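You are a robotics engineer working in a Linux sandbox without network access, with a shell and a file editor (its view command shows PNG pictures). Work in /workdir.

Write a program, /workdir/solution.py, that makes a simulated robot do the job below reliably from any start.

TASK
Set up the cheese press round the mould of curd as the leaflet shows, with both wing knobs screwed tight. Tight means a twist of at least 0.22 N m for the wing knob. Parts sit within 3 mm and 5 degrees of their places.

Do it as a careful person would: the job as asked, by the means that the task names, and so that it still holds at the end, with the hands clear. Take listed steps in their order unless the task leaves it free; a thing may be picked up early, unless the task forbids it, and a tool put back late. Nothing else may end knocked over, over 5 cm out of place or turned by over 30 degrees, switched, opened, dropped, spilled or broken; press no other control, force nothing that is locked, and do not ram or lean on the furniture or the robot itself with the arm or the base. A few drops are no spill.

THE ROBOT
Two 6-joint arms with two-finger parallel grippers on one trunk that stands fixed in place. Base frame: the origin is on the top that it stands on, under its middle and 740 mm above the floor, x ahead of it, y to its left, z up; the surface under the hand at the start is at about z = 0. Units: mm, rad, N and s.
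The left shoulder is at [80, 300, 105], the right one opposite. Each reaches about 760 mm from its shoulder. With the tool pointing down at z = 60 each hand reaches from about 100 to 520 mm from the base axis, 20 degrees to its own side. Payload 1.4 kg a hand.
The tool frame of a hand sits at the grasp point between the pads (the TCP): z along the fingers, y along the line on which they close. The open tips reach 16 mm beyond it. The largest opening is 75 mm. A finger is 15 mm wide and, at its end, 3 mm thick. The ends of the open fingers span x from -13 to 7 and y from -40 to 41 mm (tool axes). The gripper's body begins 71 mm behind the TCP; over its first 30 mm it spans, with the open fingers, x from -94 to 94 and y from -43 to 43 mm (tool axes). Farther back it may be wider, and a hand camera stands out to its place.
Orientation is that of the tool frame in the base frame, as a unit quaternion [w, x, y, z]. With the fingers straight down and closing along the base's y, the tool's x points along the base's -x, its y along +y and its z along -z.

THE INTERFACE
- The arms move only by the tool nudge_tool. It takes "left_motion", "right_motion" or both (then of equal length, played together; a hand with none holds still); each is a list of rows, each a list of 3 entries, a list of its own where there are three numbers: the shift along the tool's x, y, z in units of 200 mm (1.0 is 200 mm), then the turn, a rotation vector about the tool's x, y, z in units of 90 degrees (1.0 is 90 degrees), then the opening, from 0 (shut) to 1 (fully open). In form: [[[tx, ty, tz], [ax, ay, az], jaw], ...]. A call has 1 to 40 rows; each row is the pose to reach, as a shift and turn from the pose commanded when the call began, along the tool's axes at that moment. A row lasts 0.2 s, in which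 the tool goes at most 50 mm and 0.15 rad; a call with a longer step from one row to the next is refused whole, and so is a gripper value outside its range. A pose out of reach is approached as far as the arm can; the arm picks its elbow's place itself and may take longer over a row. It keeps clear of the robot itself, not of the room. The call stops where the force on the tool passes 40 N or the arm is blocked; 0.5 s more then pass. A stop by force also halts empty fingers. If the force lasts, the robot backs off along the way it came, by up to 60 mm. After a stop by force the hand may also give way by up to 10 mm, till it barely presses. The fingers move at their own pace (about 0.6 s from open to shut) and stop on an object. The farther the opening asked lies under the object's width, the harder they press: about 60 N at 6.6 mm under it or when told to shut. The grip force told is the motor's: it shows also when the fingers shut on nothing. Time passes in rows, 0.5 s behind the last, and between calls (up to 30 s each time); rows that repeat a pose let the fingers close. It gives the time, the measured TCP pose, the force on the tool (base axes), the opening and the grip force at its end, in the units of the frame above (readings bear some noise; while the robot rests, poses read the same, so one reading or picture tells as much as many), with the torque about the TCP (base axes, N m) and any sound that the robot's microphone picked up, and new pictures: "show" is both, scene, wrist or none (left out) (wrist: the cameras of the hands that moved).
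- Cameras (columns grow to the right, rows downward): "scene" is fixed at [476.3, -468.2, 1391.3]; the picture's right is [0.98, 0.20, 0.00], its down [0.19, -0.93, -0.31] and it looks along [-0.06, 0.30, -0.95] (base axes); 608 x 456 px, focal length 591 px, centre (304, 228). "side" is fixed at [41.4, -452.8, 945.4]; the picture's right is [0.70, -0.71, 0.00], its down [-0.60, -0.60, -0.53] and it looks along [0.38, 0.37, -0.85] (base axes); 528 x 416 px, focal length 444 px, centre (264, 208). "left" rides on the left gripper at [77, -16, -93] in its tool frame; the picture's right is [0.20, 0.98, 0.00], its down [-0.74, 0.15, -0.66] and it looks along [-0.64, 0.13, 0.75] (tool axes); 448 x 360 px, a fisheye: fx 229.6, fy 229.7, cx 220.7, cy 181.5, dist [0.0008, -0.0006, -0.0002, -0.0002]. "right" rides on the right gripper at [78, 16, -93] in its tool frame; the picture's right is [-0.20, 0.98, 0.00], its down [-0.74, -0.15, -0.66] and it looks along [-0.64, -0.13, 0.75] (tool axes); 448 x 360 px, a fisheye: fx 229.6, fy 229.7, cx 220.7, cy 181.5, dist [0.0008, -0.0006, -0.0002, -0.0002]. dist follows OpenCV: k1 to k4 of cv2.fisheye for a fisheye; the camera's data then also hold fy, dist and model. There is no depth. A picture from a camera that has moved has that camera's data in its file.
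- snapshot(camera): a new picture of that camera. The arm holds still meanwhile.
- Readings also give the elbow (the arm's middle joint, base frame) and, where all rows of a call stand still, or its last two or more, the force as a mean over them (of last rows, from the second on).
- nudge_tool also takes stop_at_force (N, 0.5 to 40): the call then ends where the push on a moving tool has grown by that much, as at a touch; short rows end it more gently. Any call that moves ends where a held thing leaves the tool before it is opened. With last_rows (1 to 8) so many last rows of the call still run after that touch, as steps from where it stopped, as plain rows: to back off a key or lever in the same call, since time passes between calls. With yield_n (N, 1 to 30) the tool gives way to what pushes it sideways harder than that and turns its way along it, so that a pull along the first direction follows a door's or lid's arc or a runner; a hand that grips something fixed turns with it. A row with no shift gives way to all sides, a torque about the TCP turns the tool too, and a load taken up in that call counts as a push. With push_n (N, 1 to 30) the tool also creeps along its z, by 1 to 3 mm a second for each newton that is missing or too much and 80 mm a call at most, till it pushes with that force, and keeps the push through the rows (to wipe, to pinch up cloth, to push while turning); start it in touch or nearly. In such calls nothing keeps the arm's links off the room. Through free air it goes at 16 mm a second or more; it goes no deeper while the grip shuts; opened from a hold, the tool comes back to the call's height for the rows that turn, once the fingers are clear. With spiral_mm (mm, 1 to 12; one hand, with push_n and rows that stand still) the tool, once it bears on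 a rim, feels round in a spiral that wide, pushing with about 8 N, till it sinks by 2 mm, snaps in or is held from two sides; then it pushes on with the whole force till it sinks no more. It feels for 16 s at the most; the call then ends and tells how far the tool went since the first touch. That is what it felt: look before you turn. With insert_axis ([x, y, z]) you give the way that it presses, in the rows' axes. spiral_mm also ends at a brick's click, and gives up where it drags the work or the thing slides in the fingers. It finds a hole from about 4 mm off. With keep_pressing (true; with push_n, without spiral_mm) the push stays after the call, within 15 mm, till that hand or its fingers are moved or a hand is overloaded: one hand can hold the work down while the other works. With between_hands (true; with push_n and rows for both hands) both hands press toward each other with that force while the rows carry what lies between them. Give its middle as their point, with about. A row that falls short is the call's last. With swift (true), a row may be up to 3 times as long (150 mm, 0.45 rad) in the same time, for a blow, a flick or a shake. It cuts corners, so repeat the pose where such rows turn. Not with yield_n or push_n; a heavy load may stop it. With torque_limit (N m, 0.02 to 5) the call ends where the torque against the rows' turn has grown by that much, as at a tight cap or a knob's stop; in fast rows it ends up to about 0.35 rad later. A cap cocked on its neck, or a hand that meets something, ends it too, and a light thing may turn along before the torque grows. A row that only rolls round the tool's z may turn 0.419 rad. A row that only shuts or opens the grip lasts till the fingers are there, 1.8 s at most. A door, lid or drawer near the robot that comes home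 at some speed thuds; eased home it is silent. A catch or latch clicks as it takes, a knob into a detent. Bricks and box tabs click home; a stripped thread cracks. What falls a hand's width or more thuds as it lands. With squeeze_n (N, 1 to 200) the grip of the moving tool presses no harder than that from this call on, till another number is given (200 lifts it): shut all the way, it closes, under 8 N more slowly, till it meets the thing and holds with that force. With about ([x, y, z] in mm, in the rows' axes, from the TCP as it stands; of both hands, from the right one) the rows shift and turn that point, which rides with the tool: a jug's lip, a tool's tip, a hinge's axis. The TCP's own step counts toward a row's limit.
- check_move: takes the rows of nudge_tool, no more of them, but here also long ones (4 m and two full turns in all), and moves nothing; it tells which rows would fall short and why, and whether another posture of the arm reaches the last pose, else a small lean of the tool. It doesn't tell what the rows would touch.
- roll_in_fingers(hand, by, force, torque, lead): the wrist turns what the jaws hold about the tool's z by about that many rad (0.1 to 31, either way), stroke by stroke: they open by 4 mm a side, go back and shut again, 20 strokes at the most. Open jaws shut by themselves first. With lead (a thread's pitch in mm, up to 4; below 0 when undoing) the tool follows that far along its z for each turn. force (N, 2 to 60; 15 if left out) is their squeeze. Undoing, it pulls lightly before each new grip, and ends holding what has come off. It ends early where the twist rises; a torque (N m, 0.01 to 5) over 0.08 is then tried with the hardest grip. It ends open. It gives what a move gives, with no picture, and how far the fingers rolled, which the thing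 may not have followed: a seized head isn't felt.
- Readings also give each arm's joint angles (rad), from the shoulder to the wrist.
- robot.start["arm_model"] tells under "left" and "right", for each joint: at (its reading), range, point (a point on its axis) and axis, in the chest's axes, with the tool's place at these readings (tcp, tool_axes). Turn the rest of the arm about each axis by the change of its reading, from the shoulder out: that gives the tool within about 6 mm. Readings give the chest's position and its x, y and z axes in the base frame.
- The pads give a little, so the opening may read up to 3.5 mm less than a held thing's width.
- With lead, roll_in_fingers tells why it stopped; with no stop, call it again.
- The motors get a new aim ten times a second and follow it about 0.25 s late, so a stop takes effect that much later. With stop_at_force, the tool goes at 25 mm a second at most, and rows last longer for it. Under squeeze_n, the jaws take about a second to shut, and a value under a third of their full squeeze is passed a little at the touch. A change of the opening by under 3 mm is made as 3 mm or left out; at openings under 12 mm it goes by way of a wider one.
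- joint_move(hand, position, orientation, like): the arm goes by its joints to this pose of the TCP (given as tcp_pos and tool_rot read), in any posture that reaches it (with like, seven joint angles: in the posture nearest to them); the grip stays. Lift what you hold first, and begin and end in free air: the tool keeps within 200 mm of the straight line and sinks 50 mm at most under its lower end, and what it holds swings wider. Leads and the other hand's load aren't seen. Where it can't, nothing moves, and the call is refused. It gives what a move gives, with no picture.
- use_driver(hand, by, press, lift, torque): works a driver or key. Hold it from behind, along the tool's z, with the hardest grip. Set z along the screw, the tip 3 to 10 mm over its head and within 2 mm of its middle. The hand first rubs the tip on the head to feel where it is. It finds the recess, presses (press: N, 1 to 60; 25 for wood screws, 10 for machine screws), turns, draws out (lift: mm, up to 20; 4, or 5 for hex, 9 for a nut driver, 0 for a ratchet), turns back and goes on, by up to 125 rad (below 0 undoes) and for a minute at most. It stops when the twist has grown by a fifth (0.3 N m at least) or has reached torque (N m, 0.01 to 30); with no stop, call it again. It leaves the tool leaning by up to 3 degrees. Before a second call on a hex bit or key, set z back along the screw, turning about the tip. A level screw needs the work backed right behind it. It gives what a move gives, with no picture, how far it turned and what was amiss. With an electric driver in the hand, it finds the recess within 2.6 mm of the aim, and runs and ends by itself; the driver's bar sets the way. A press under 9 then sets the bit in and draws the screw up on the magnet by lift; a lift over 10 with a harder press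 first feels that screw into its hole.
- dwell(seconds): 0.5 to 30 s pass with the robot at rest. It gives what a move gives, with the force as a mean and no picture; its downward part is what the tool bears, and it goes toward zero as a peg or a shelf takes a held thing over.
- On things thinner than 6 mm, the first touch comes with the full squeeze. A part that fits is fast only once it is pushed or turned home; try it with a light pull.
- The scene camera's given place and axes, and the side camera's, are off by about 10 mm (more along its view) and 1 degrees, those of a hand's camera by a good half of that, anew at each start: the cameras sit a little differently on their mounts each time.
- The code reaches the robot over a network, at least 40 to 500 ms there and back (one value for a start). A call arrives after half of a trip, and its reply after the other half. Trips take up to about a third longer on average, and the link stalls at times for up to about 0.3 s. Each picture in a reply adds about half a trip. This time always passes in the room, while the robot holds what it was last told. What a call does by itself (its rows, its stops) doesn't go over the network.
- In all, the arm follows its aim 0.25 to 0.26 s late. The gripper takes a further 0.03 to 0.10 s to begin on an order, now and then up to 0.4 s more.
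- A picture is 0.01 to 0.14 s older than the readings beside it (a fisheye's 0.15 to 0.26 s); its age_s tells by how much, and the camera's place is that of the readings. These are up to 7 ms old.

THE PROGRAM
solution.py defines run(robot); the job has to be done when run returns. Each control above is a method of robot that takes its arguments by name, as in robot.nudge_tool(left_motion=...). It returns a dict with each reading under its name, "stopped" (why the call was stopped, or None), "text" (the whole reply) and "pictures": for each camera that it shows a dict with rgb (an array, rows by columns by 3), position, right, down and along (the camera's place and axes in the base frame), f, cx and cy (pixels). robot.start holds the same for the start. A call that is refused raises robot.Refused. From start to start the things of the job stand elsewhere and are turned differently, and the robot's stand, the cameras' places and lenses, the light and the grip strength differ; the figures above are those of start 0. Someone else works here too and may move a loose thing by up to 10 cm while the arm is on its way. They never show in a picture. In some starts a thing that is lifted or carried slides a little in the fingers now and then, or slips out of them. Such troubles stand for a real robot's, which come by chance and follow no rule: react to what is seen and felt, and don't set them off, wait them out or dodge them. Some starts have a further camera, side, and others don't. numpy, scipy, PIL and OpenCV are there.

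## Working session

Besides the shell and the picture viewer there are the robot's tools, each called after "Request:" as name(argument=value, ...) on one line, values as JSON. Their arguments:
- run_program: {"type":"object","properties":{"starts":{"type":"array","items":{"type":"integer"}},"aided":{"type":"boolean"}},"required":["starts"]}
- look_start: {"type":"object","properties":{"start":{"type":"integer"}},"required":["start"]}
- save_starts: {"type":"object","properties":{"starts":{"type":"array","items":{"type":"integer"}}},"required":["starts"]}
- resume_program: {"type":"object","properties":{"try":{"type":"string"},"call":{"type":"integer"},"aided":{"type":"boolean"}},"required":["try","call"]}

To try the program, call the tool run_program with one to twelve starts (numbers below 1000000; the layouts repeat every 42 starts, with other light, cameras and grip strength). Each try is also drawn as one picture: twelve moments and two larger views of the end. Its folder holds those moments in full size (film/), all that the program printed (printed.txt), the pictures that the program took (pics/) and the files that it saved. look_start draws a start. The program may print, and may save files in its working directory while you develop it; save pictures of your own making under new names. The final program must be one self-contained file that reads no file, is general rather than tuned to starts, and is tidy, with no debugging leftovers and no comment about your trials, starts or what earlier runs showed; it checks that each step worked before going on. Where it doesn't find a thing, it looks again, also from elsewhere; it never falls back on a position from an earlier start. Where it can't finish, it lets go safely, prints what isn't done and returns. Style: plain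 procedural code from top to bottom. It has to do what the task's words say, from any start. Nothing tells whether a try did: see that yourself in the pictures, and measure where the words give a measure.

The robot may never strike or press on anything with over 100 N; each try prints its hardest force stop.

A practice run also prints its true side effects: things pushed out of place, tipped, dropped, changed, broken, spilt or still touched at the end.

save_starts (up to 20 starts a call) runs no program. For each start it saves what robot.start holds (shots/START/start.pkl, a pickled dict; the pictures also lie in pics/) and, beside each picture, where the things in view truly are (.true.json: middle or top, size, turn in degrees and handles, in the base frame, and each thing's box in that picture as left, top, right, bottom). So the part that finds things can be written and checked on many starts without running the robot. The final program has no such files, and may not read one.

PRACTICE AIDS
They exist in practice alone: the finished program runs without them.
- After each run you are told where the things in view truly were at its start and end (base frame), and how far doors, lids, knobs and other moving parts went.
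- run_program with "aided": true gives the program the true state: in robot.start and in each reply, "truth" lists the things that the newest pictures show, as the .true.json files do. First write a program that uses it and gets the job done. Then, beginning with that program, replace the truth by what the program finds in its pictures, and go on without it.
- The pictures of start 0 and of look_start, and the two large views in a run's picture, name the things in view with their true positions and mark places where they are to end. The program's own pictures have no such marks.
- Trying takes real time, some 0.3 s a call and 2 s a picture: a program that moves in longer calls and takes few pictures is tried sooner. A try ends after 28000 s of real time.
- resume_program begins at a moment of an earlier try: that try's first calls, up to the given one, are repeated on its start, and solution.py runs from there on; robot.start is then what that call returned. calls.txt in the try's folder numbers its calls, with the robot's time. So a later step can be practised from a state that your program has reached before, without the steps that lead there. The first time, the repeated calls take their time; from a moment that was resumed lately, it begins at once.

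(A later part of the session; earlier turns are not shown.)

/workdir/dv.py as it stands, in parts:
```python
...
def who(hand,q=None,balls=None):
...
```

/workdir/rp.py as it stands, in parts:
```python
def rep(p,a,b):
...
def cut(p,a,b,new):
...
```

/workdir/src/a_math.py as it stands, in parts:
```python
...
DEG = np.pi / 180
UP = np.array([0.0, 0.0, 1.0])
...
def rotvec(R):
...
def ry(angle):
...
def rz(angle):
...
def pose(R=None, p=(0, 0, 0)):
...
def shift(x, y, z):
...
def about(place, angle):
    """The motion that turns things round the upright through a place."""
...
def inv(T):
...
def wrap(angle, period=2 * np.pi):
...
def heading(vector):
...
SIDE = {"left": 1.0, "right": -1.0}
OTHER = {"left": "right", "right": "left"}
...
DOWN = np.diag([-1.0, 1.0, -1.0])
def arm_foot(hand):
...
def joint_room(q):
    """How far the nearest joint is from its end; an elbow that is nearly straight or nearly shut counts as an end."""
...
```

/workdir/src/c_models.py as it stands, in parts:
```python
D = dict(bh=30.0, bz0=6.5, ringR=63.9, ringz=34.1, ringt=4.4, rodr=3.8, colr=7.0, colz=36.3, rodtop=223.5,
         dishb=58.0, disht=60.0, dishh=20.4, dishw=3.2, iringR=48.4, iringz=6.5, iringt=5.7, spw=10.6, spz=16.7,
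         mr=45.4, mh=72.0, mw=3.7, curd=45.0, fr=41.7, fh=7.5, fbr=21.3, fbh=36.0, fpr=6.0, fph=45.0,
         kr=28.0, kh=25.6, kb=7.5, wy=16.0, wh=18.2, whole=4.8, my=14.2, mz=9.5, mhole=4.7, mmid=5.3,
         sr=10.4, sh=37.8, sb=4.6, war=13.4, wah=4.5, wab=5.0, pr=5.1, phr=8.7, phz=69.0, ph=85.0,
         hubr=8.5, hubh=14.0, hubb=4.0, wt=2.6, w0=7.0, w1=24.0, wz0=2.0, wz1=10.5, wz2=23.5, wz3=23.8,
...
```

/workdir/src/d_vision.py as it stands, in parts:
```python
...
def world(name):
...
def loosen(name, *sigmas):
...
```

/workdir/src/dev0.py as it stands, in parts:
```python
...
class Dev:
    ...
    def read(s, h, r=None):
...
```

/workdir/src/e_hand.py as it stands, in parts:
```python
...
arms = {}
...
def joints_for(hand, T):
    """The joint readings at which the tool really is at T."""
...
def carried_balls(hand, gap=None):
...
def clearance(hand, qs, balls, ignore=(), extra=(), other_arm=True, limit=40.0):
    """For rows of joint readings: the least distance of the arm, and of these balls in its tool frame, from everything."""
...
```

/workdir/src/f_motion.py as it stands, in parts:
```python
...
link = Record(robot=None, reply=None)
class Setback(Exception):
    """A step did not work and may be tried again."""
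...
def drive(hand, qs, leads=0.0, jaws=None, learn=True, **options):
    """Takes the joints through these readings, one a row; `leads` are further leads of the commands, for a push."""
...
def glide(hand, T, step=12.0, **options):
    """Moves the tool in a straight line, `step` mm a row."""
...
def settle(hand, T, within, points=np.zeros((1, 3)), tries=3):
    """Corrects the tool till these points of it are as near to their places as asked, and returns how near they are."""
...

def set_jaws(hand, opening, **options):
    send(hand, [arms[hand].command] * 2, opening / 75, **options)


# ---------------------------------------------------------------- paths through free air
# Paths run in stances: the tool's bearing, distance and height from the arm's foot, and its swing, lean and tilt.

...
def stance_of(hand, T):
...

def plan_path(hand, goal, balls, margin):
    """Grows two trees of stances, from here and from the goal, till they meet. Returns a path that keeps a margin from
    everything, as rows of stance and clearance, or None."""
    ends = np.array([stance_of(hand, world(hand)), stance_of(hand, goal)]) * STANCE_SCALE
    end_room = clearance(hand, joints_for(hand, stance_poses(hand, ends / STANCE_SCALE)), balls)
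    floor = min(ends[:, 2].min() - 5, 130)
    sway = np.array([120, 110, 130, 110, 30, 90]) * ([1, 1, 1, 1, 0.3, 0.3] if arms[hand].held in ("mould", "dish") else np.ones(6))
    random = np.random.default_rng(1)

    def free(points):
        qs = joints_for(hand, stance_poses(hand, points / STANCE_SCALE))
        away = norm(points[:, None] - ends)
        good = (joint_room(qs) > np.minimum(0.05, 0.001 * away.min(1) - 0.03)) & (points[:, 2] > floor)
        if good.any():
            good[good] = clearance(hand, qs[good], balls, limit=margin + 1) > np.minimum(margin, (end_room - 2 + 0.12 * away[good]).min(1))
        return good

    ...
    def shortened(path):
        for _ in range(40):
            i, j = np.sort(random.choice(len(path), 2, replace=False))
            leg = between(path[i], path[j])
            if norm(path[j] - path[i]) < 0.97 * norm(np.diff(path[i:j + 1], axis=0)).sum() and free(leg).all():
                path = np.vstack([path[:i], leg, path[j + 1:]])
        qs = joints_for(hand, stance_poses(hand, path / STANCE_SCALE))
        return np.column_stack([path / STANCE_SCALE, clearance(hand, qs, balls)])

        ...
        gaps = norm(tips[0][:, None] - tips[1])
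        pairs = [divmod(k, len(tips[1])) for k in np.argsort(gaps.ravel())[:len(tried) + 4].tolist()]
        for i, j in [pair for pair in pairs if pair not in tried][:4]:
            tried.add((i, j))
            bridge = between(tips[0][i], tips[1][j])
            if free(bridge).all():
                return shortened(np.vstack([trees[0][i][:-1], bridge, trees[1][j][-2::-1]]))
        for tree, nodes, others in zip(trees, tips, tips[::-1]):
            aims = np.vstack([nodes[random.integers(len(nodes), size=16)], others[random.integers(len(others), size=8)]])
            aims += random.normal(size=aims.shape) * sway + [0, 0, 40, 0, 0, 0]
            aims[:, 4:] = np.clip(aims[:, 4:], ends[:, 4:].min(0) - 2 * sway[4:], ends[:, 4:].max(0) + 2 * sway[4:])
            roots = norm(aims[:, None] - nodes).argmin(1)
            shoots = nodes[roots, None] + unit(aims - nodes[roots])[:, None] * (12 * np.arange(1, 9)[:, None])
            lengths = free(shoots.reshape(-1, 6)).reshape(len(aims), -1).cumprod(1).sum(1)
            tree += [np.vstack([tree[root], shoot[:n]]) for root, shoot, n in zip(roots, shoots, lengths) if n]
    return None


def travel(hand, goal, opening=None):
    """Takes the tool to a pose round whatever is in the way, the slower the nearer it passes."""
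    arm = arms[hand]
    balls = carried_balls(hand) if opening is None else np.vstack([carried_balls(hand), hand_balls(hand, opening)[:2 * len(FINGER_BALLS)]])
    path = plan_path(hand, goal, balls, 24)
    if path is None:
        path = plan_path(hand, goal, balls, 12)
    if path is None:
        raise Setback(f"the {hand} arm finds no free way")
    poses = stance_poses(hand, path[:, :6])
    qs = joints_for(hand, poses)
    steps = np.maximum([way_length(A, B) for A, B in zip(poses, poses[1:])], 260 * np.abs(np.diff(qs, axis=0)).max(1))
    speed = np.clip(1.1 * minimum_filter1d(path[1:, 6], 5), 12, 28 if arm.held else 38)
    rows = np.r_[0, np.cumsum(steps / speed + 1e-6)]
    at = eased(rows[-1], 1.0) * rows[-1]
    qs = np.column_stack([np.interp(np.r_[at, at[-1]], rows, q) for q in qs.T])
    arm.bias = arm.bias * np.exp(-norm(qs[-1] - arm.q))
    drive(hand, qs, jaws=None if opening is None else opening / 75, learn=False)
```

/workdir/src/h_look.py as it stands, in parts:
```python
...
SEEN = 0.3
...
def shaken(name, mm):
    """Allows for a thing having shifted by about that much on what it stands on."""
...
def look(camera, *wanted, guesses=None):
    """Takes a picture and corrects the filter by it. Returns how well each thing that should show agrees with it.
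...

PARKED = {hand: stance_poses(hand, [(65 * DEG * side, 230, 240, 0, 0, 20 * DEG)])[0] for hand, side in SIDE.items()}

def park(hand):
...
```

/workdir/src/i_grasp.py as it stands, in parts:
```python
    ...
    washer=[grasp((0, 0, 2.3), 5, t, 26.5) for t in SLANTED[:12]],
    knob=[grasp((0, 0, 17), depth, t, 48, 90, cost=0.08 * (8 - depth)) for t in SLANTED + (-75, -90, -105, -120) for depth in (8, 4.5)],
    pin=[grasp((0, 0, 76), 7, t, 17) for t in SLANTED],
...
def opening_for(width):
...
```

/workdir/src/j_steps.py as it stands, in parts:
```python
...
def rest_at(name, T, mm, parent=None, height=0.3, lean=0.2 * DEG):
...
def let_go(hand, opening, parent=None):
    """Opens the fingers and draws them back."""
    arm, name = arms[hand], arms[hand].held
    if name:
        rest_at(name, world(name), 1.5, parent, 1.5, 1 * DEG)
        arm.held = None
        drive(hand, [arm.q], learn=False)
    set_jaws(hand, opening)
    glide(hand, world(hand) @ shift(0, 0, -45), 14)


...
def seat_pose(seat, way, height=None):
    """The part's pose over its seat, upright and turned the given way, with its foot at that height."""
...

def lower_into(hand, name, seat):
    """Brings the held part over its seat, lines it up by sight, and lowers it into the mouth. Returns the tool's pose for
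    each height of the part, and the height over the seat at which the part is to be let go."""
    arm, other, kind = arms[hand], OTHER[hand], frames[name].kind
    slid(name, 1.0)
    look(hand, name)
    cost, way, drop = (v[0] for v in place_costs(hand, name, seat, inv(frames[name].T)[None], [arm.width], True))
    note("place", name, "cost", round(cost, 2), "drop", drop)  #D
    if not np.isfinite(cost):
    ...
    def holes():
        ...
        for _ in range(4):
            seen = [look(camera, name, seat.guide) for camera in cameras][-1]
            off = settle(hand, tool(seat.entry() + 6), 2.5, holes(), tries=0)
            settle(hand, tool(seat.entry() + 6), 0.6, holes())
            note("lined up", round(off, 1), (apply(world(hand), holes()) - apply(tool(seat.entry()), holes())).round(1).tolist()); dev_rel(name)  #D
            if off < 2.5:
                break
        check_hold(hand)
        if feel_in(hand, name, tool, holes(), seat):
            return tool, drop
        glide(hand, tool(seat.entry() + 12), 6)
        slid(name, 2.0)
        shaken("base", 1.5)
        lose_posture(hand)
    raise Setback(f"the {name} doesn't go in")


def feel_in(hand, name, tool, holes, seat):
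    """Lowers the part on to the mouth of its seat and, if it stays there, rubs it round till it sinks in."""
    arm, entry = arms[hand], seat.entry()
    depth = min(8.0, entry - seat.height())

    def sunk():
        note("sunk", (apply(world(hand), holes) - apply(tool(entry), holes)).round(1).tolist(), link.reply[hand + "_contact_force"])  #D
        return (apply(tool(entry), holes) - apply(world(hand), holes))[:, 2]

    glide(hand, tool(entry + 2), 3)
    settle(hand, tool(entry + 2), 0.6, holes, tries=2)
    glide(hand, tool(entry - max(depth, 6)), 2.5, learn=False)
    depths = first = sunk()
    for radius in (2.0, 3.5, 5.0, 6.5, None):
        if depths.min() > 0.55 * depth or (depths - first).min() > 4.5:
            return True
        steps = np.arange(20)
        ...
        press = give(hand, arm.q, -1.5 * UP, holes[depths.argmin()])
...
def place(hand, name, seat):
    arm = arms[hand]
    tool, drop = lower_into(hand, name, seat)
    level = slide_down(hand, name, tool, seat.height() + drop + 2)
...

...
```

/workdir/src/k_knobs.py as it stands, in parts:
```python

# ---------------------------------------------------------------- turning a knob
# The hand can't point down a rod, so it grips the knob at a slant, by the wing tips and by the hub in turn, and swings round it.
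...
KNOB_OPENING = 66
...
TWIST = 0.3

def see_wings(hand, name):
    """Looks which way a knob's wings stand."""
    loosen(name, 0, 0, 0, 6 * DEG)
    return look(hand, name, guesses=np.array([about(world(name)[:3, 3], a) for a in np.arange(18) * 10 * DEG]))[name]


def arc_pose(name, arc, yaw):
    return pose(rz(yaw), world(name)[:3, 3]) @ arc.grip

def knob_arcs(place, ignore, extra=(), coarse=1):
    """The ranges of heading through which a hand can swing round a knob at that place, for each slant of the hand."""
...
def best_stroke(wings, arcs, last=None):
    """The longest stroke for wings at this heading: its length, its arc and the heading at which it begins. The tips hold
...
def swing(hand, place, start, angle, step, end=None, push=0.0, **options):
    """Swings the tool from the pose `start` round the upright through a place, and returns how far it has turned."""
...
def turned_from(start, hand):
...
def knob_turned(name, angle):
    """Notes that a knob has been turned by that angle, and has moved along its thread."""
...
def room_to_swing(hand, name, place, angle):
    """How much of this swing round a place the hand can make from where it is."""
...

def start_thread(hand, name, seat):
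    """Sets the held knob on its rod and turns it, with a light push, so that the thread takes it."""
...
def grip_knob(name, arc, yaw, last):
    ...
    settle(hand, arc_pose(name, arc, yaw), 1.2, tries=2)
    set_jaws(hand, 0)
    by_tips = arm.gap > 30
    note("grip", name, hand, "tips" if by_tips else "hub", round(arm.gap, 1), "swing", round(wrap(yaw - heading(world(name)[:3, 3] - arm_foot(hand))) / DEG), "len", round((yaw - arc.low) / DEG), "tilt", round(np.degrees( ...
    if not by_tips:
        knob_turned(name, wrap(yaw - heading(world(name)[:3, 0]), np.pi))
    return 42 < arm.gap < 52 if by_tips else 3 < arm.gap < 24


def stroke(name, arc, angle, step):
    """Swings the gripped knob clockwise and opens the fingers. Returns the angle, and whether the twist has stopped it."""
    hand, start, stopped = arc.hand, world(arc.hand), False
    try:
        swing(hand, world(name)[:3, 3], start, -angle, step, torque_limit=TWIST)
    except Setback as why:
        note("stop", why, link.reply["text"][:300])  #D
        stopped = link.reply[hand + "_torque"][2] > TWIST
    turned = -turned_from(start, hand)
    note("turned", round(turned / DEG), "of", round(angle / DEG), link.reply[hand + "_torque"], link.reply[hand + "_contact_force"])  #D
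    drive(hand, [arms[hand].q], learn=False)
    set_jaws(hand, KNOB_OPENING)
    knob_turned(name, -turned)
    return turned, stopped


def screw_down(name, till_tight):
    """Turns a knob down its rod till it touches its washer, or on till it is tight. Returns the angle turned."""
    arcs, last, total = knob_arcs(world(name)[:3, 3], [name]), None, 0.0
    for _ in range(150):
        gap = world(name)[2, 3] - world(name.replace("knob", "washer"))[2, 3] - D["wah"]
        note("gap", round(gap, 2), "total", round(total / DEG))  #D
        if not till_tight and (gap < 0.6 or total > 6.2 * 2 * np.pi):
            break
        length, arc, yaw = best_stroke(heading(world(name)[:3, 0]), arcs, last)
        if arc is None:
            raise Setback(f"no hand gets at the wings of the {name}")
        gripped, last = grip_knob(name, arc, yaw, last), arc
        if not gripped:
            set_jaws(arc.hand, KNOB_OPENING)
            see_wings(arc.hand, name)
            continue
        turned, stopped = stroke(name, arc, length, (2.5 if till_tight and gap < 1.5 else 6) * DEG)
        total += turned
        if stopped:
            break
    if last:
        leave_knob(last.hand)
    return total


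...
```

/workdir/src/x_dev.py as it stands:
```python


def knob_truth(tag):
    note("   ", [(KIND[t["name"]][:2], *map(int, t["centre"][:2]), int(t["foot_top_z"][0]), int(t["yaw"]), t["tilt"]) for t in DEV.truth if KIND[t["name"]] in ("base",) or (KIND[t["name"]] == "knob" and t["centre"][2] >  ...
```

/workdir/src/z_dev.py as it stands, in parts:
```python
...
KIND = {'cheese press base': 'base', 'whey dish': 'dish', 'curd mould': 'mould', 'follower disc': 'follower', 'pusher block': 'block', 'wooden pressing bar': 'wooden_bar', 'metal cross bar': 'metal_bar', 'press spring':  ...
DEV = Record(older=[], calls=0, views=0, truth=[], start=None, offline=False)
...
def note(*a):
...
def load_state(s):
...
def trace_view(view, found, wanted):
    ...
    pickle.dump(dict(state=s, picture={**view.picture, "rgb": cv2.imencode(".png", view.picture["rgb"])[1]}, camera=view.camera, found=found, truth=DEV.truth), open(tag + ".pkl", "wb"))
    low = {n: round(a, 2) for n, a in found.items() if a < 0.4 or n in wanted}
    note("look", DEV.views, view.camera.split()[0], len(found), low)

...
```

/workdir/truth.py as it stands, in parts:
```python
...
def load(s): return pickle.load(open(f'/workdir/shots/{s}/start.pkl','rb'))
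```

Request:
run_program(starts=[3,1,38,19,34], aided=true)

```text
start 3: the program crashed; ended at 903 s after 521 calls; force stops 0; side effects: none; picture: runs/038_start3/film.png
truly, at the start (base frame, mm): cheese press base middle [517.0, -42.0, 112.0], turned 7.0 degrees; whey dish middle [167.0, 131.0, 11.0], turned -93.0 degrees; curd mould middle [352.0, -280.0, 36.0], turned -84.0 degrees; follower disc middle [469.0, -282.0, 23.0], turned -174.0 degrees; pusher block middle [429.0, -467.0, 13.0], turned 146.0 degrees; wooden pressing bar middle [227.0, -108.0, 24.0], turned -83.0 degrees; gauge pin middle [532.0, 113.0, 53.0], turned -83.0 degrees; press spring middle [473.0, 408.0, 19.0], turned -85.0 degrees; press spring middle [556.0, 338.0, 19.0], turned -11.0 degrees; metal cross bar middle [293.0, -100.0, 19.0], turned -83.0 degrees; nylon washer middle [459.0, 256.0, 23.0], turned -83.0 degrees; nylon washer middle [465.0, 206.0, 23.0], turned -83.0 degrees; wing knob middle [131.0, -180.0, 10.0], turned 9.0 degrees; wing knob middle [273.0, -409.0, 10.0], turned -22.0 degrees; peg board middle [496.0, 185.0, 18.0], turned -83.0 degrees; bar rest middle [260.0, -104.0, 7.0], turned -83.0 degrees
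truly, at the end (base frame, mm): cheese press base middle [493.0, -64.0, 112.0], turned 24.0 degrees; whey dish middle [488.0, -58.0, 41.0], turned -151.0 degrees; curd mould middle [494.0, -65.0, 70.0], turned -84.0 degrees; follower disc middle [495.0, -65.0, 101.0], turned -125.0 degrees; pusher block middle [495.0, -65.0, 128.0], turned -170.0 degrees; wooden pressing bar middle [493.0, -64.0, 150.0], turned -156.0 degrees; gauge pin middle [532.0, 113.0, 53.0], turned -83.0 degrees; press spring middle [580.0, -25.0, 179.0], turned -171.0 degrees; press spring middle [406.0, -102.0, 179.0], turned -73.0 degrees; metal cross bar middle [493.0, -63.0, 203.0], turned -156.0 degrees; nylon washer middle [580.0, -25.0, 210.0], turned -73.0 degrees; nylon washer middle [406.0, -102.0, 210.0], turned -103.0 degrees; wing knob middle [580.0, -25.0, 229.0], turned -81.0 degrees; wing knob middle [273.0, -409.0, 10.0], turned -22.0 degrees; peg board middle [495.0, 184.0, 18.0], turned -83.0 degrees; bar rest middle [260.0, -104.0, 7.0], turned -83.0 degrees
Traceback (most recent call last):
  File "solution.py", line 1937, in run
    screw_down(name, False)
    ~~~~~~~~~~^^^^^^^^^^^^^
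  File "solution.py", line 1764, in screw_down
    gripped, last = grip_knob(name, arc, yaw, last), arc
                    ~~~~~~~~~^^^^^^^^^^^^^^^^^^^^^^
  File "solution.py", line 1727, in grip_knob
    sight(hand, name)
    ~~~~~^^^^^^^^^^^^
  File "solution.py", line 1363, in sight
    raise Setback(f"the {name} isn't where it was")
<run_path>.Setback: the knob 1 isn't where it was

start 1: the program crashed; ended at 251 s after 165 calls; force stops 0; side effects: none; picture: runs/038_start1/film.png
truly, at the start (base frame, mm): cheese press base middle [440.0, 155.0, 112.0], turned -79.0 degrees; whey dish middle [182.0, 472.0, 11.0], turned -174.0 degrees; curd mould middle [297.0, -74.0, 36.0], turned 173.0 degrees; follower disc middle [432.0, -120.0, 23.0], turned -71.0 degrees; pusher block middle [401.0, -226.0, 13.0], turned 113.0 degrees; wooden pressing bar middle [145.0, 129.0, 10.0], turned 91.0 degrees; gauge pin middle [478.0, 335.0, 53.0], turned -90.0 degrees; press spring middle [479.0, 596.0, 19.0], turned 38.0 degrees; press spring middle [349.0, 419.0, 19.0], turned 107.0 degrees; metal cross bar middle [266.0, 135.0, 19.0], turned -98.0 degrees; nylon washer middle [422.0, 485.0, 23.0], turned -90.0 degrees; nylon washer middle [422.0, 435.0, 23.0], turned -90.0 degrees; wing knob middle [163.0, -69.0, 10.0], turned -114.0 degrees; wing knob middle [271.0, -200.0, 10.0], turned 179.0 degrees; leaflet middle [626.0, -243.0, 133.0], turned -91.0 degrees; peg board middle [450.0, 410.0, 18.0], turned -90.0 degrees
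truly, at the end (base frame, mm): cheese press base middle [440.0, 155.0, 112.0], turned -79.0 degrees; whey dish middle [433.0, 154.0, 41.0], turned -79.0 degrees; curd mould middle [440.0, 156.0, 70.0], turned -151.0 degrees; follower disc middle [441.0, 156.0, 101.0], turned -34.0 degrees; pusher block middle [442.0, 156.0, 128.0], turned 145.0 degrees; wooden pressing bar middle [439.0, 154.0, 150.0], turned 101.0 degrees; gauge pin middle [478.0, 335.0, 53.0], turned -90.0 degrees; press spring middle [479.0, 596.0, 19.0], turned 38.0 degrees; press spring middle [349.0, 419.0, 19.0], turned 107.0 degrees; metal cross bar middle [266.0, 135.0, 19.0], turned -98.0 degrees; nylon washer middle [422.0, 485.0, 23.0], turned -90.0 degrees; nylon washer middle [422.0, 435.0, 23.0], turned -90.0 degrees; wing knob middle [163.0, -69.0, 10.0], turned -114.0 degrees; wing knob middle [271.0, -200.0, 10.0], turned 179.0 degrees; bar rest middle [233.0, 139.0, 7.0], turned -98.0 degrees; leaflet middle [626.0, -243.0, 133.0], turned -91.0 degrees
spring 1 the right arm finds no free way
Traceback (most recent call last):
  File "solution.py", line 1923, in run
    hand = fetch(name, seat)
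  File "solution.py", line 1602, in fetch
    park(OTHER[plan.hand])
    ~~~~^^^^^^^^^^^^^^^^^^
  File "solution.py", line 1148, in park
    travel(hand, PARKED[hand])
    ~~~~~~^^^^^^^^^^^^^^^^^^^^
  File "solution.py", line 1012, in travel
    raise Setback(f"the {hand} arm finds no free way")
<run_path>.Setback: the right arm finds no free way

During handling of the above exception, another exception occurred:

Traceback (most recent call last):
  File "solution.py", line 1931, in run
    dev_find(name)
    ~~~~~~~~^^^^^^
  File "solution.py", line 2055, in dev_find
    for h in SIDE: park(h)
                   ~~~~^^^
  File "solution.py", line 1148, in park
    travel(hand, PARKED[hand])
    ~~~~~~^^^^^^^^^^^^^^^^^^^^
  File "solution.py", line 1012, in travel
    raise Setback(f"the {hand} arm finds no free way")
<run_path>.Setback: the right arm finds no free way

start 38: the program ran to its end; ended at 360 s after 208 calls; force stops 0; side effects: none; picture: runs/038_start38/film.png
truly, at the start (base frame, mm): cheese press base middle [546.0, 77.0, 112.0], turned -14.0 degrees; whey dish middle [232.0, 298.0, 11.0], turned -132.0 degrees; curd mould middle [356.0, -147.0, 36.0], turned -55.0 degrees; follower disc middle [273.0, -378.0, 23.0], turned 173.0 degrees; pusher block middle [57.0, -120.0, 13.0], turned 15.0 degrees; wooden pressing bar middle [211.0, 82.0, 24.0], turned -117.0 degrees; gauge pin middle [478.0, 235.0, 53.0], turned -90.0 degrees; press spring middle [580.0, 314.0, 19.0], turned -76.0 degrees; press spring middle [360.0, 251.0, 19.0], turned 81.0 degrees; metal cross bar middle [270.0, 53.0, 19.0], turned -117.0 degrees; nylon washer middle [422.0, 385.0, 23.0], turned -90.0 degrees; nylon washer middle [422.0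, 335.0, 23.0], turned -90.0 degrees; wing knob middle [254.0, -290.0, 10.0], turned -90.0 degrees; wing knob middle [486.0, -84.0, 10.0], turned 167.0 degrees; peg board middle [450.0, 310.0, 18.0], turned -90.0 degrees; leaflet middle [627.0, -261.0, 133.0], turned -89.0 degrees
truly, at the end (base frame, mm): cheese press base middle [517.0, 51.0, 112.0], turned 5.0 degrees; whey dish middle [515.0, 59.0, 41.0], turned -173.0 degrees; curd mould middle [517.0, 50.0, 70.0], turned -39.0 degrees; follower disc middle [517.0, 49.0, 101.0], turned -175.0 degrees; pusher block middle [518.0, 50.0, 128.0], turned 140.0 degrees; wooden pressing bar middle [518.0, 51.0, 150.0], turned 5.0 degrees; gauge pin middle [478.0, 235.0, 53.0], turned -90.0 degrees; press spring middle [580.0, 342.0, 10.0], turned -2.0 degrees; press spring middle [360.0, 251.0, 19.0], turned 81.0 degrees; metal cross bar middle [270.0, 53.0, 19.0], turned -117.0 degrees; nylon washer middle [422.0, 385.0, 23.0], turned -90.0 degrees; nylon washer middle [422.0, 335.0, 23.0], turned -90.0 degrees; wing knob middle [254.0, -290.0, 10.0], turned -90.0 degrees; wing knob middle [486.0, -84.0, 10.0], turned 167.0 degrees; peg board middle [450.0, 310.0, 18.0], turned -90.0 degrees
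dish the fingers didn't close on the dish
spring 1 stopped in row 6 (left hand): the held thing left the tool; the commanded pose is now the measured one
spring 1 there is no way to take the spring 1
spring 1 there is no way to take the spring 1
spring 1 there is no way to take the spring 1

start 19: the program crashed; ended at 890 s after 515 calls; force stops 0; side effects: none; picture: runs/038_start19/film.png
truly, at the start (base frame, mm): cheese press base middle [420.0, 250.0, 112.0], turned -90.0 degrees; whey dish middle [340.0, 507.0, 11.0], turned 167.0 degrees; curd mould middle [284.0, 37.0, 36.0], turned -104.0 degrees; follower disc middle [421.0, 36.0, 23.0], turned -102.0 degrees; pusher block middle [365.0, -103.0, 13.0], turned 19.0 degrees; wooden pressing bar middle [199.0, 239.0, 24.0], turned 90.0 degrees; gauge pin middle [541.0, 456.0, 53.0], turned -103.0 degrees; press spring middle [531.0, 303.0, 19.0], turned 165.0 degrees; press spring middle [420.0, 627.0, 19.0], turned 75.0 degrees; metal cross bar middle [277.0, 260.0, 19.0], turned -92.0 degrees; nylon washer middle [522.0, 615.0, 23.0], turned -103.0 degrees; nylon washer middle [510.0, 567.0, 23.0], turned -103.0 degrees; wing knob middle [207.0, -127.0, 10.0], turned -102.0 degrees; wing knob middle [54.0, 107.0, 10.0], turned -84.0 degrees; bar rest middle [244.0, 261.0, 7.0], turned -92.0 degrees; leaflet middle [647.0, -91.0, 133.0], turned -87.0 degrees
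truly, at the end (base frame, mm): cheese press base middle [420.0, 250.0, 112.0], turned -90.0 degrees; whey dish middle [411.0, 251.0, 41.0], turned -94.0 degrees; curd mould middle [419.0, 250.0, 70.0], turned -94.0 degrees; follower disc middle [421.0, 250.0, 101.0], turned -75.0 degrees; pusher block middle [421.0, 250.0, 128.0], turned 28.0 degrees; wooden pressing bar middle [420.0, 250.0, 150.0], turned 90.0 degrees; gauge pin middle [541.0, 457.0, 53.0], turned -104.0 degrees; press spring middle [419.0, 155.0, 179.0], turned -166.0 degrees; press spring middle [421.0, 344.0, 179.0], turned 25.0 degrees; metal cross bar middle [420.0, 249.0, 203.0], turned 90.0 degrees; nylon washer middle [420.0, 154.0, 210.0], turned -151.0 degrees; nylon washer middle [420.0, 345.0, 210.0], turned -116.0 degrees; wing knob middle [419.0, 155.0, 225.0], turned -162.0 degrees; wing knob middle [54.0, 107.0, 10.0], turned -84.0 degrees; bar rest middle [245.0, 261.0, 7.0], turned -92.0 degrees; leaflet middle [647.0, -91.0, 133.0], turned -87.0 degrees
Traceback (most recent call last):
  File "solution.py", line 1937, in run
    screw_down(name, False)
    ~~~~~~~~~~^^^^^^^^^^^^^
  File "solution.py", line 1774, in screw_down
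    leave_knob(last.hand)
    ~~~~~~~~~~^^^^^^^^^^^
  File "solution.py", line 1711, in leave_knob
    glide(hand, shift(0, 0, 14) @ world(hand) @ shift(0, 0, -30), 14)
    ~~~~~^^^^^^^^^^^^^^^^^^^^^^^^^^^^^^^^^^^^^^^^^^^^^^^^^^^^^^^^^^^^
  File "solution.py", line 916, in glide
    drive(hand, straight(hand, world(hand), T, step), **options)
                ~~~~~~~~^^^^^^^^^^^^^^^^^^^^^^^^^^^^
  File "solution.py", line 910, in straight
    raise Setback(f"the {hand} arm can't reach that far")
<run_path>.Setback: the left arm can't reach that far

start 34: the program ran to its end; ended at 903 s after 551 calls; force stops 0; side effects: cp knob is still touched; picture: runs/038_start34/film.png
truly, at the start (base frame, mm): cheese press base middle [595.0, 92.0, 112.0], turned -8.0 degrees; whey dish middle [254.0, 283.0, 11.0], turned 94.0 degrees; curd mould middle [181.0, -181.0, 36.0], turned -128.0 degrees; follower disc middle [445.0, -157.0, 23.0], turned 29.0 degrees; pusher block middle [354.0, -333.0, 13.0], turned -180.0 degrees; wooden pressing bar middle [208.0, 46.0, 24.0], turned -83.0 degrees; gauge pin middle [484.0, 234.0, 53.0], turned -87.0 degrees; press spring middle [606.0, 244.0, 19.0], turned -168.0 degrees; press spring middle [272.0, 407.0, 19.0], turned 107.0 degrees; metal cross bar middle [274.0, 54.0, 19.0], turned -83.0 degrees; nylon washer middle [420.0, 381.0, 23.0], turned -87.0 degrees; nylon washer middle [423.0, 331.0, 23.0], turned -87.0 degrees; wing knob middle [452.0, -42.0, 10.0], turned 169.0 degrees; wing knob middle [219.0, -291.0, 10.0], turned 11.0 degrees; peg board middle [452.0, 308.0, 18.0], turned -87.0 degrees; leaflet middle [637.0, -281.0, 133.0], turned -92.0 degrees
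truly, at the end (base frame, mm): cheese press base middle [573.0, 127.0, 112.0], turned 17.0 degrees; whey dish middle [574.0, 120.0, 41.0], turned 13.0 degrees; curd mould middle [573.0, 128.0, 70.0], turned -58.0 degrees; follower disc middle [573.0, 127.0, 101.0], turned 60.0 degrees; pusher block middle [574.0, 128.0, 128.0], turned -150.0 degrees; wooden pressing bar middle [573.0, 126.0, 150.0], turned 17.0 degrees; gauge pin middle [484.0, 234.0, 53.0], turned -86.0 degrees; press spring middle [663.0, 155.0, 179.0], turned -143.0 degrees; press spring middle [483.0, 99.0, 179.0], turned 108.0 degrees; metal cross bar middle [572.0, 128.0, 203.0], turned 17.0 degrees; nylon washer middle [664.0, 155.0, 210.0], turned -64.0 degrees; nylon washer middle [482.0, 99.0, 210.0], turned -72.0 degrees; wing knob middle [663.0, 155.0, 232.0], turned 80.0 degrees; wing knob middle [219.0, -291.0, 10.0], turned 11.0 degrees; peg board middle [451.0, 307.0, 18.0], turned -86.0 degrees; leaflet middle [637.0, -281.0, 133.0], turned -92.0 degrees
dish the fingers didn't close on the dish
knob 1 stopped in row 2 (left hand): the arm was blocked; the commanded pose is now the measured one
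```

```bash
cd /workdir; W=210 ./lg 038_start3 "===== knob 1" | grep -v "\[(" | tail -32; echo; W=200 ./lg 038_start1 "===== wooden" | tail -22
```

```text
[481 turned 80 of 80 [-0.08, -0.15, 0.06] [-6.7, 1.5, 0.3]
[483 gap 5.08 total 480
[485 look 101 left 4 {'knob 1': 0.6}
[488 grip knob 1 left hub 17.2 swing 24 len 80 tilt 85 roll 0 askew 36 z 217.14
[489 turned 80 of 80 [-0.15, -0.05, 0.06] [-3.1, 1.2, -0.3]
[491 gap 4.64 total 560
[493 look 102 left 4 {'knob 1': 0.61}
[495 grip knob 1 left hub 17.4 swing 24 len 80 tilt 85 roll 0 askew 27 z 216.72
[496 turned 81 of 80 [0.04, -0.27, 0] [-6.4, 3.4, -0.2]
[498 gap 4.56 total 641
[500 look 103 left 4 {'knob 1': 0.48}
[502 grip knob 1 left tips 47.3 swing 24 len 80 tilt 85 roll 0 askew 7 z 216.69
[503 turned 81 of 80 [-0.12, -0.2, 0.03] [-6, 2.1, -0.3]
[505 gap 4.31 total 722
[507 look 104 left 4 {'knob 1': 0.54}
[509 grip knob 1 left hub 17.4 swing 24 len 80 tilt 85 roll 0 askew 14 z 216.22
[510 turned 81 of 80 [-0.04, -0.22, 0.02] [-5.9, 2.3, 0.5]
[512 gap 3.8 total 803
[514 look 105 left 4 {'knob 1': 0.61}
[516 grip knob 1 left tips 46 swing 24 len 80 tilt 85 roll 0 askew 23 z 215.98
[517 stop stopped in row 15 (left hand): the held thing left the tool; the commanded pose is now the measured one clock: 895.9
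left_tcp_pos: -11.4, 237.1]
left_tool_rot: 0.524, 0.514, -0.456]
left_contact_force: 2.5, -2.8]
left_torque: -0.25, -0.02]
left_finger_gap:
left_grip_force:
left_joint [0.284, 0.798, 0, 0.923, 0.093, 0.332, -0.29]
left_elbow: 241
[517 turned 81 of 80 [-0.45, -0.25, -0.02] [-0.6, 2.5, -2.8]
[519 gap 3.6 total 884
[521 look 106 left 4 {'knob 1': 0.17}

[144 look 34 right 10 {'wooden_bar': 0.76}
[144 place wooden_bar cost 0.81 drop 0
[146 look 35 right 9 {'wooden_bar': 0.75}
[148 look 36 right 10 {'base': 0.57, 'wooden_bar': 0.73}
[151 lined up 2.1 [[-0.8, 0.7, 8.5], [-1.1, 0.6, 9.8]]
[151 belief - truth [ 1. -1. -2.]
[154 sunk [[-0.4, 0.2, -7.2], [-0, 0.3, -6.4]] [-0.4, -0.2, -0.3]
[155 down 1.4 lean 0.4 [0, 1.2, 1.4]
[156 down 0.5 lean 0.3 [0.8, 0.1, -0.2]
[157 down 0.6 lean 0.2 [1, 0.8, 0.2]
[158 down 1.6 lean 0.2 [0.5, 0.7, 1.5]
[159 down 0.3 lean 0.2 [-0.3, 0, -0.1]
[160 down 0 lean 0.3 [0, 0.1, 0.9]
[161 seated [-0.2 0.66 1.04] [-0.1, -0.3, 0.7]
[165 look 37 right 8 {'wooden_bar': 0.78}
[165 placed wooden_bar seen 0.78 [ -0.99 0.64 142.28] high 0.7 lean 0.5
[165 truth base [440, 155, 112] [0, 224] -79 0
[165 truth wooden_bar [439, 154, 150] [141, 160] 101 0
[165 mine [439.33 157.82 140.51] base [438.75 156.97 -1.06] -78.7
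[165 ===== spring 1 checkpoint 165
[165 plan spring 1 left cost 1.23 tilt 46 [-8.31 0. 27.77] None
[165 SETBACK the right arm finds no free way
```

```bash
cd /workdir && W=200 ./lg 038_start38 | grep -v "look\|down \|truth" | sed -n '1,32p'; echo ...; W=200 ./lg 038_start38 "===== spring 1" | head -14; echo; W=200 ./lg 038_start34 | grep -A3 "closed dish" | head -12;  W=200 ./lg 038_start34 "===== knob 1" | tail -22
```

```text
[0 ['base', 'dish', 'mould', 'follower', 'block', 'wooden_bar', 'pin', 'spring 1', 'spring 2', 'metal_bar', 'washer 1', 'washer 2', 'knob 1', 'knob 2', 'board', 'leaflet', 'rest']
[2 goal [516.91 50.69 0.21] 8
[2 mine [545.9 76.79 0.21] base [545.9 76.79 0.21] -13.9
[2 drag right 3 [-30.84 -62.3 -0.14] z 74 tilt 68
[11 gap 7.8
[12 pull 3 [ 0.82 5.01 -0.64] [4.3, 6.3, -2.9]
[13 pull 4.5 [-0.1 1.65 -1.27] [5.7, 7.2, -0.4]
[17 mine [516.11 48.74 0.05] base [516.11 48.74 0.05] 4.1
[17 drag left 3.4 [0.11 8.45 0.19] z 74 tilt 68
[24 gap 7.5
[25 pull 3 [ 2.05 -1.25 1.53] [6.6, -4.9, 0.1]
[29 mine [518.74 52.28 -0.06] base [518.74 52.28 -0.06] 5.2
[29 ===== dish checkpoint 29
[29 plan dish right cost 2.04 tilt 42 [ 8.04 58. 24.14] None
[39 closed dish 12.2 [-0.26 1.31 1.33]
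[41 SETBACK the fingers didn't close on the dish
[43 refound dish [234, 294, 11] 0
[43 plan dish right cost 2.03 tilt 42 [ 8.04 58. 24.14] None
[53 closed dish 2.6 [-3.18 0.04 -1.37]
[54 lifted dish 2.6 bias [-0.06 -0.41 0.67 -0.44 0.13 -0.11]
[55 place dish cost 0.83 drop 0
[62 lined up 2.6 [[-0.5, -1.7, 5.4]]
[66 lined up 1 [[0.6, -1.1, 6.3]]
[70 sunk [[2, 0.1, -7]] [0.9, 0.1, 0.7]
[73 seated [ 1.25 -0.79 0.02] [0.8, 1.6, 0.9]
[77 placed dish seen 0.6 [-0.15 -0.66 29.04] high -1 lean 0.7
[77 mine [518.63 50.36 28.31] base [518.81 51.06 -1.69] 4.4
[77 ===== mould checkpoint 77
[77 plan mould left cost 1.3 tilt 42 [-5.15 43. 67.29] None
[85 closed mould 3.9 [-2.46 -0.07 0.69]
[86 lifted mould 3.9 bias [ 0.06 -0.15 0.15 -0.13 -0.14 -0.11]
[87 place mould cost 0.52 drop 0
...
[192 ===== spring 1 checkpoint 192
[192 plan spring 1 left cost 4.43 tilt 42 [-8.1 0. 28.34] [[ 0. 0. 1. ]
 50.97 157.8 ]]
[194 look 45 left 4 {'spring 1': 0.86}
[196 look 46 left 3 {'spring 1': 0.79}
[199 closed spring 1 20.3 [-0.38 0.77 -0.12]
[200 SETBACK stopped in row 6 (left hand): the held thing left the tool; the commanded pose is now the measured one
[205 refound spring 1 [580, 342, 10] 90
[205 plan spring 1 left cost inf tilt 0 [-3.78 0. 32.9 ] None
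[205 SETBACK there is no way to take the spring 1
[206 refound spring 1 [580, 342, 10] 90
[206 plan spring 1 left cost inf tilt 0 [-3.78 0. 32.9 ] None
[206 SETBACK there is no way to take the spring 1
[207 refound spring 1 [580, 342, 10] 90

[42 closed dish 2.6 [-2.74 -1.12 0.42]
[43 lifted dish 2.6 bias [-0.04 -0.08 0.06 0.03 -0.02 0.09]
[44 look 13 left 4 {'dish': 0.67}
[46 look 14 left 6 {'dish': 0.63}
--
[61 closed dish 11.8 [-0.1 0.95 0.34]
[63 SETBACK the fingers didn't close on the dish
[65 refound dish [246, 273, 11] 0
[65 plan dish left cost 1.81 tilt 35 [ 7.75 57.97 25.22] None
--
[74 closed dish 0.7 [-1.81 2.11 -0.4 ]
[75 lifted dish 0.7 bias [ 0.18 0.09 0.17 -0.48 0.11 -0.29]
[523 lined up 2.3 [[0.3, 1.2, 7.1]]
[523 belief - truth [ 2. -1. -2.]
[527 sunk [[1.6, 1.7, 0.7]] [2.5, -0.4, 2.6]
[528 sunk [[0.8, 2.1, -0.5]] [2.4, -0.2, 2.6]
[529 sunk [[1.4, 1.2, -0.3]] [3, 0.4, 2.2]
[530 sunk [[0.7, 0.5, -0.1]] [3.1, -0.3, 3.2]
[531 sunk [[1.1, 0.9, -1.1]] [2.6, -0.3, 1.8]
[534 look 115 right 10 {'base': 0.69, 'knob 1': 0.64}
[535 look 116 left 4 {'knob 1': 0.56}
[538 lined up 4.3 [[-0.2, 7, -2]]
[538 belief - truth [1. 7. 1.]
[539 look 117 right 10 {'base': 0.58, 'follower': 0.33, 'knob 1': 0.61}
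[540 look 118 left 5 {'knob 1': 0.55}
[543 lined up 4.2 [[0.1, 6, -2.2]]
[543 belief - truth [2. 3. 0.]
[544 look 119 right 10 {'base': 0.63, 'follower': 0.36, 'knob 1': 0.52}
[545 look 120 left 5 {'knob 1': 0.54}
[548 lined up 4 [[-0.1, 3.7, -1.3]]
[548 belief - truth [ 1. -0. 2.]
[549 look 121 right 10 {'base': 0.66, 'follower': 0.36, 'knob 1': 0.62}
[550 look 122 left 5 {'knob 1': 0.54}
[551 SETBACK stopped in row 2 (left hand): the arm was blocked; the commanded pose is now the measured one
```

```bash
cd /workdir && cat > t15.py <<'EOF'
from dv import *
c=pickle.load(open(sys.argv[1],'rb')); load_state(c['state']); h=sys.argv[2]
print(arms[h].q/DEG, joint_room(arms[h].q), stance_of(h,world(h))/[DEG,1,1,DEG,DEG,DEG], who(h), clearance(h,arms[h].q[None],carried_balls(h)))
t0=time.process_time()
for m in (24,12,6): print(m, plan_path(h,PARKED[h],carried_balls(h),m) is not None, time.process_time()-t0)
EOF
python3 t15.py runs/038_start1/ck/165.pkl right
```

```text
[ 48.02  22.88 135.29 -69.94  83.32 -92.38] 0.3143282447472475 [  45.71  508.88  147.62 -114.7   -88.2  -144.43] {'hand:base': 27.3, 'hand:wooden_bar': 10.9} [10.92]
24 False 0.75823689
12 False 1.47022697
6 False 2.1770087
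```

```bash
cd /workdir && python3 - <<'EOF'
from rp import *
cut('f_motion.py','# Paths run in stances','def plan_path','''# Paths run in stances: the tool's bearing, distance and height from the arm's foot, and how far it has turned, apart from
# the bearing, since the path began.

STANCE_SCALE = np.array([400, 1, 1, 200, 200, 170])
RANDOM = np.random.default_rng(1)


def bearing_of(hand, T):
    return heading(T[:3, 3] - arm_foot(hand))


def stance_of(hand, T):
    p, now = T[:3, 3] - arm_foot(hand), world(hand)
    turn = rz(-heading(p)) @ T[:3, :3] @ now[:3, :3].T @ rz(bearing_of(hand, now))
    return np.array([heading(p), np.hypot(p[0], p[1]), p[2], *rotvec(turn)])


def stance_poses(hand, stances):
    (bearing, distance, height), now = stances.T[:3], world(hand)
    turn = Rotation.from_rotvec(bearing[:, None] * UP) * Rotation.from_rotvec(stances[:, 3:])
    T = np.tile(np.eye(4), (len(bearing), 1, 1))
    T[:, :3, :3] = turn.as_matrix() @ rz(-bearing_of(hand, now)) @ now[:3, :3]
    T[:, :3, 3] = arm_foot(hand) + np.column_stack([distance * np.cos(bearing), distance * np.sin(bearing), height])
    return T


''')
rep('f_motion.py','''    sway = np.array([120, 110, 130, 110, 30, 90]) * ([1, 1, 1, 1, 0.3, 0.3] if arms[hand].held in ("mould", "dish") else np.ones(6))
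    random = np.random.default_rng(1)
''','''    sway = np.array([120, 110, 130, *((10, 25) if arms[hand].held in ("mould", "dish") else (40, 90)), 110])
''')
s=open('src/f_motion.py').read()
s=s.replace('random.choice','RANDOM.choice').replace('random.integers','RANDOM.integers').replace('aims += random.normal','aims += RANDOM.normal')
s=s.replace('aims[:, 4:] = np.clip(aims[:, 4:], ends[:, 4:].min(0) - 2 * sway[4:], ends[:, 4:].max(0) + 2 * sway[4:])','aims[:, 3:5] = np.clip(aims[:, 3:5], ends[:, 3:5].min(0) - 2 * sway[3:5], ends[:, 3:5].max(0) + 2 * sway[3:5])')
s=s.replace('''    path = plan_path(hand, goal, balls, 24)
    if path is None:
        path = plan_path(hand, goal, balls, 12)
    if path is None:
        raise Setback(f"the {hand} arm finds no free way")
''','''    for margin in (24, 14, 9, 5):
        path = plan_path(hand, goal, balls, margin)
        if path is not None:
            break
    else:
        raise Setback(f"the {hand} arm finds no free way")
''')
s=s.replace('''def set_jaws(''','''def stand_off(hand, T, ways):
    """The first pose that the arm can reach of those so far back from T and so far up."""
    poses = np.array([shift(0, 0, up) @ T @ shift(0, 0, -back) for back, up in ways])
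    return poses[np.minimum(joint_room(joints_for(hand, poses)), 0.04).argmax()]


def set_jaws(''')
open('src/f_motion.py','w').write(s)
rep('h_look.py','''PARKED = {hand: stance_poses(hand, [(65 * DEG * side, 230, 240, 0, 0, 20 * DEG)])[0] for hand, side in SIDE.items()}''',
'''PARKED = {hand: pose(rz(65 * DEG * side), arm_foot(hand)) @ pose(ry(-20 * DEG) @ DOWN, (230, 0, 240)) for hand, side in SIDE.items()}''')
rep('i_grasp.py','''    knob=[grasp''','''    knob=[grasp''') 
rep('j_steps.py','''    glide(hand, world(hand) @ shift(0, 0, -45), 14)
''','''    glide(hand, stand_off(hand, world(hand), [(45, 0), (32, 0), (28, 10), (15, 20), (0, 22), (12, 0)]), 14)
''')
rep('j_steps.py','def lower_into(hand, name, seat):','def lower_into(hand, name, seat, enter):')
rep('j_steps.py','if feel_in(hand, name, tool, holes(), seat):','if enter(hand, name, tool, holes(), seat):')
rep('j_steps.py','tool, drop = lower_into(hand, name, seat)','tool, drop = lower_into(hand, name, seat, feel_in)')
rep('j_steps.py','def feel_in(hand, name, tool, holes, seat):','def feel_in(hand, name, tool, holes, seat, radii=(2.0, 3.5, 5.0, 6.5)):')
rep('j_steps.py','for radius in (2.0, 3.5, 5.0, 6.5, None):','for radius in (*radii, None):')
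rep('j_steps.py','''    set_jaws(hand, 0)
    note("closed"''','''    set_jaws(hand, 0)
    if arm.gap > grip.width + 3:
        set_jaws(hand, opening_for(grip.width))
        glide(hand, shift(0, 0, 2.5) @ world(hand), 2)
        set_jaws(hand, 0)
    note("closed"''')
cut('k_knobs.py','def start_thread','def stroke(name','''def catch_thread(hand, name, tool, holes, seat):
    """Sets the held knob on its rod and turns it with a light push. Tells whether it then withstands a light pull."""
    feel_in(hand, name, tool, holes, seat, (2.0, 3.5))
    place = seat_pose(seat, np.eye(4))[:3, 3]
    if room_to_swing(hand, name, place, -30 * DEG) > -20 * DEG:
        swing(hand, place, world(hand), room_to_swing(hand, name, place, 20 * DEG), 4 * DEG)
    turned = swing(hand, place, world(hand), min(room_to_swing(hand, name, place, -40 * DEG), -8 * DEG), 4 * DEG, push=2.5)
    drive(hand, [arms[hand].q], learn=False)
    height = world(name)[2, 3]
    glide(hand, shift(0, 0, 11) @ world(hand), 3, learn=False)
    note("thread started by", round(turned / DEG), "rose", round(world(name)[2, 3] - height, 1), link.reply[hand + "_contact_force"])  #D
    return world(name)[2, 3] < height + 5


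def start_thread(hand, name, seat):
    lower_into(hand, name, seat, catch_thread)
    yaw = heading((world(name) @ inv(seat_pose(seat, np.eye(4))))[:3, 0])
    let_go(hand, 62, "base")
    rest_at(name, seat_pose(seat, pose(rz(yaw))), 0.5, "base", 1.5, 1 * DEG)
    shaken("base", 1.5)
    see_wings(hand, name)
    note("placed", name, (inv(world("base")) @ world(name))[:3, 3])  #D


def swing_to(name, arc, yaw):
    """Swings the open fingers round the knob to a heading on an arc."""
    now, end = world(arc.hand), arc_pose(name, arc, yaw)
    swing(arc.hand, world(name)[:3, 3], now, rotvec(end[:3, :3] @ now[:3, :3].T)[2], 8 * DEG, end)


def beside_knob(name, arc):
    return stand_off(arc.hand, arc_pose(name, arc, (arc.low + arc.high) / 2), [(28, 14), (22, 8), (10, 22), (28, 0), (0, 24), (12, 4)])


def leave_knob(name, arc):
    swing_to(name, arc, (arc.low + arc.high) / 2)
    glide(arc.hand, beside_knob(name, arc), 14)


def reach_knob(name, arc, yaw, last):
    """Brings the open fingers round the knob, at this heading."""
    if last is not arc:
        if last:
            leave_knob(name, last)
        park(OTHER[arc.hand])
        travel(arc.hand, beside_knob(name, arc), KNOB_OPENING)
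        see_wings(arc.hand, name)
        glide(arc.hand, arc_pose(name, arc, (arc.low + arc.high) / 2), 8)
    swing_to(name, arc, yaw)


def grip_knob(name, arc, yaw):
    """Shuts the fingers on the knob, and tells whether they have it by its tips or by its hub."""
    hand, arm = arc.hand, arms[arc.hand]
    settle(hand, arc_pose(name, arc, yaw), 1.2, tries=2)
    set_jaws(hand, 0)
    note("grip", hand, round(arm.gap, 1), "len", round((yaw - arc.low) / DEG), "tilt", round(np.degrees(np.arccos(-arc.grip[2, 2]))), "roll", round(arc.grip[2, 1] / DEG), "askew", round(wrap(heading(world(name)[:3, 0]) - yaw, np.pi / 2) / DEG), "gap", round(world(name)[2, 3] - world(name.replace("knob", "washer"))[2, 3] - D["wah"], 1), knob_truth())  #D
    if arm.gap < 24:
        knob_turned(name, wrap(yaw - heading(world(name)[:3, 0]), np.pi))
    return 42 < arm.gap < 52 or 3 < arm.gap < 24


''')
cut('k_knobs.py','def see_wings','def arc_pose','''def see_wings(hand, name):
    """Looks which way a knob's wings stand."""
    loosen(name, 0, 0, 0, 6 * DEG)
    if look(hand, name, guesses=np.array([about(world(name)[:3, 3], a) for a in np.arange(18) * 10 * DEG]))[name] < SEEN:
        raise Setback(f"the {name} isn't seen on its rod")


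''')
cut('k_knobs.py','def stroke(name','# ------','''def stroke(name, arc, angle, step):
    """Swings the gripped knob clockwise. Returns the angle, and whether the twist has stopped it."""
    hand, start, tight = arc.hand, world(arc.hand), False
    try:
        swing(hand, world(name)[:3, 3], start, -angle, step, torque_limit=TWIST)
    except Setback as why:
        note("stop", why)  #D
        tight = link.reply[hand + "_torque"][2] > TWIST and link.reply[hand + "_finger_gap"] > 3
        arc.cost += 3 * DEG
    turned = -turned_from(start, hand)
    note("turned", round(turned / DEG), link.reply[hand + "_torque"], link.reply[hand + "_contact_force"])  #D
    drive(hand, [arms[hand].q], learn=False)
    knob_turned(name, -turned)
    return turned, tight


def screw_down(name, till_tight):
    """Turns a knob down its rod till it touches its washer, or on till it is tight. Returns the angle turned."""
    arcs, last, total = knob_arcs(world(name)[:3, 3], [name]), None, 0.0
    for _ in range(150):
        gap, wings = world(name)[2, 3] - world(name.replace("knob", "washer"))[2, 3] - D["wah"], heading(world(name)[:3, 0])
        if not till_tight and (gap < 0.6 or total > 6.2 * 2 * np.pi):
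            break
        length, arc, yaw = best_stroke(wings, arcs, last)
        if arc is None:
            raise Setback(f"no hand gets at the wings of the {name}")
        reach_knob(name, arc, yaw, last)
        last = arc
        see_wings(arc.hand, name)
        if abs(wrap(heading(world(name)[:3, 0]) - wings, np.pi)) > 14 * DEG:
            continue
        turned, tight = stroke(name, arc, length, (2.5 if till_tight and gap < 1.5 else 6) * DEG) if grip_knob(name, arc, yaw) else (0, False)
        set_jaws(arc.hand, KNOB_OPENING)
        total += turned
        if tight:
            break
    note("total", round(total / DEG))  #D
    if last:
        leave_knob(name, last)
    return total


''')
open('src/x_dev.py','w').write('''

def knob_truth():
    return " ".join(f"{KIND[t['name']][0]}{t['centre'][0]:.0f},{t['centre'][1]:.0f},{t['foot_top_z'][0]:.0f}/{t['yaw']:.0f}" for t in DEV.truth if KIND[t["name"]] in ("base",) or (KIND[t["name"]] == "knob" and t["centre"][2] > 100))
''')
rep('z_dev.py','''if a < 0.4 or n in wanted}
    note(''','''if a < 0.3 or n in wanted}
    if "knob" not in str(wanted) or min(low.values(), default=1) < 0.4: note(''')
EOF
sed -i 's/stance_of(h,world(h))\/\[DEG,1,1,DEG,DEG,DEG\]/0/' t15.py; python3 t15.py runs/038_start1/ck/165.pkl right; ./build.py dev; grep checkpoint runs/038_start19/log.txt | tail -3;  grep checkpoint runs/038_start3/log.txt | tail -3; grep checkpoint runs/038_start34/log.txt | tail -2
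```

```text
[ 48.02  22.88 135.29 -69.94  83.32 -92.38] 0.3143282447472475 0 {'hand:base': 27.3, 'hand:wooden_bar': 10.9} [10.92]
24 True 0.043770500000000045
12 True 0.08746328000000003
6 True 0.11532251000000004
dev 2111 lines
[307 489s] ===== washer 2 checkpoint 307
[331 522s] ===== knob 1 checkpoint 331
[356 568s] ===== knob 1 checkpoint 356
[349 575s] ===== washer 2 checkpoint 349
[388 642s] ===== knob 1 checkpoint 388
[438 737s] ===== knob 1 checkpoint 438
[424 676s] ===== washer 2 checkpoint 424
[456 721s] ===== knob 1 checkpoint 456
```

```bash
cd /workdir && echo /workdir/runs/038_start19 > resume.txt
```

```text
(no output)
```

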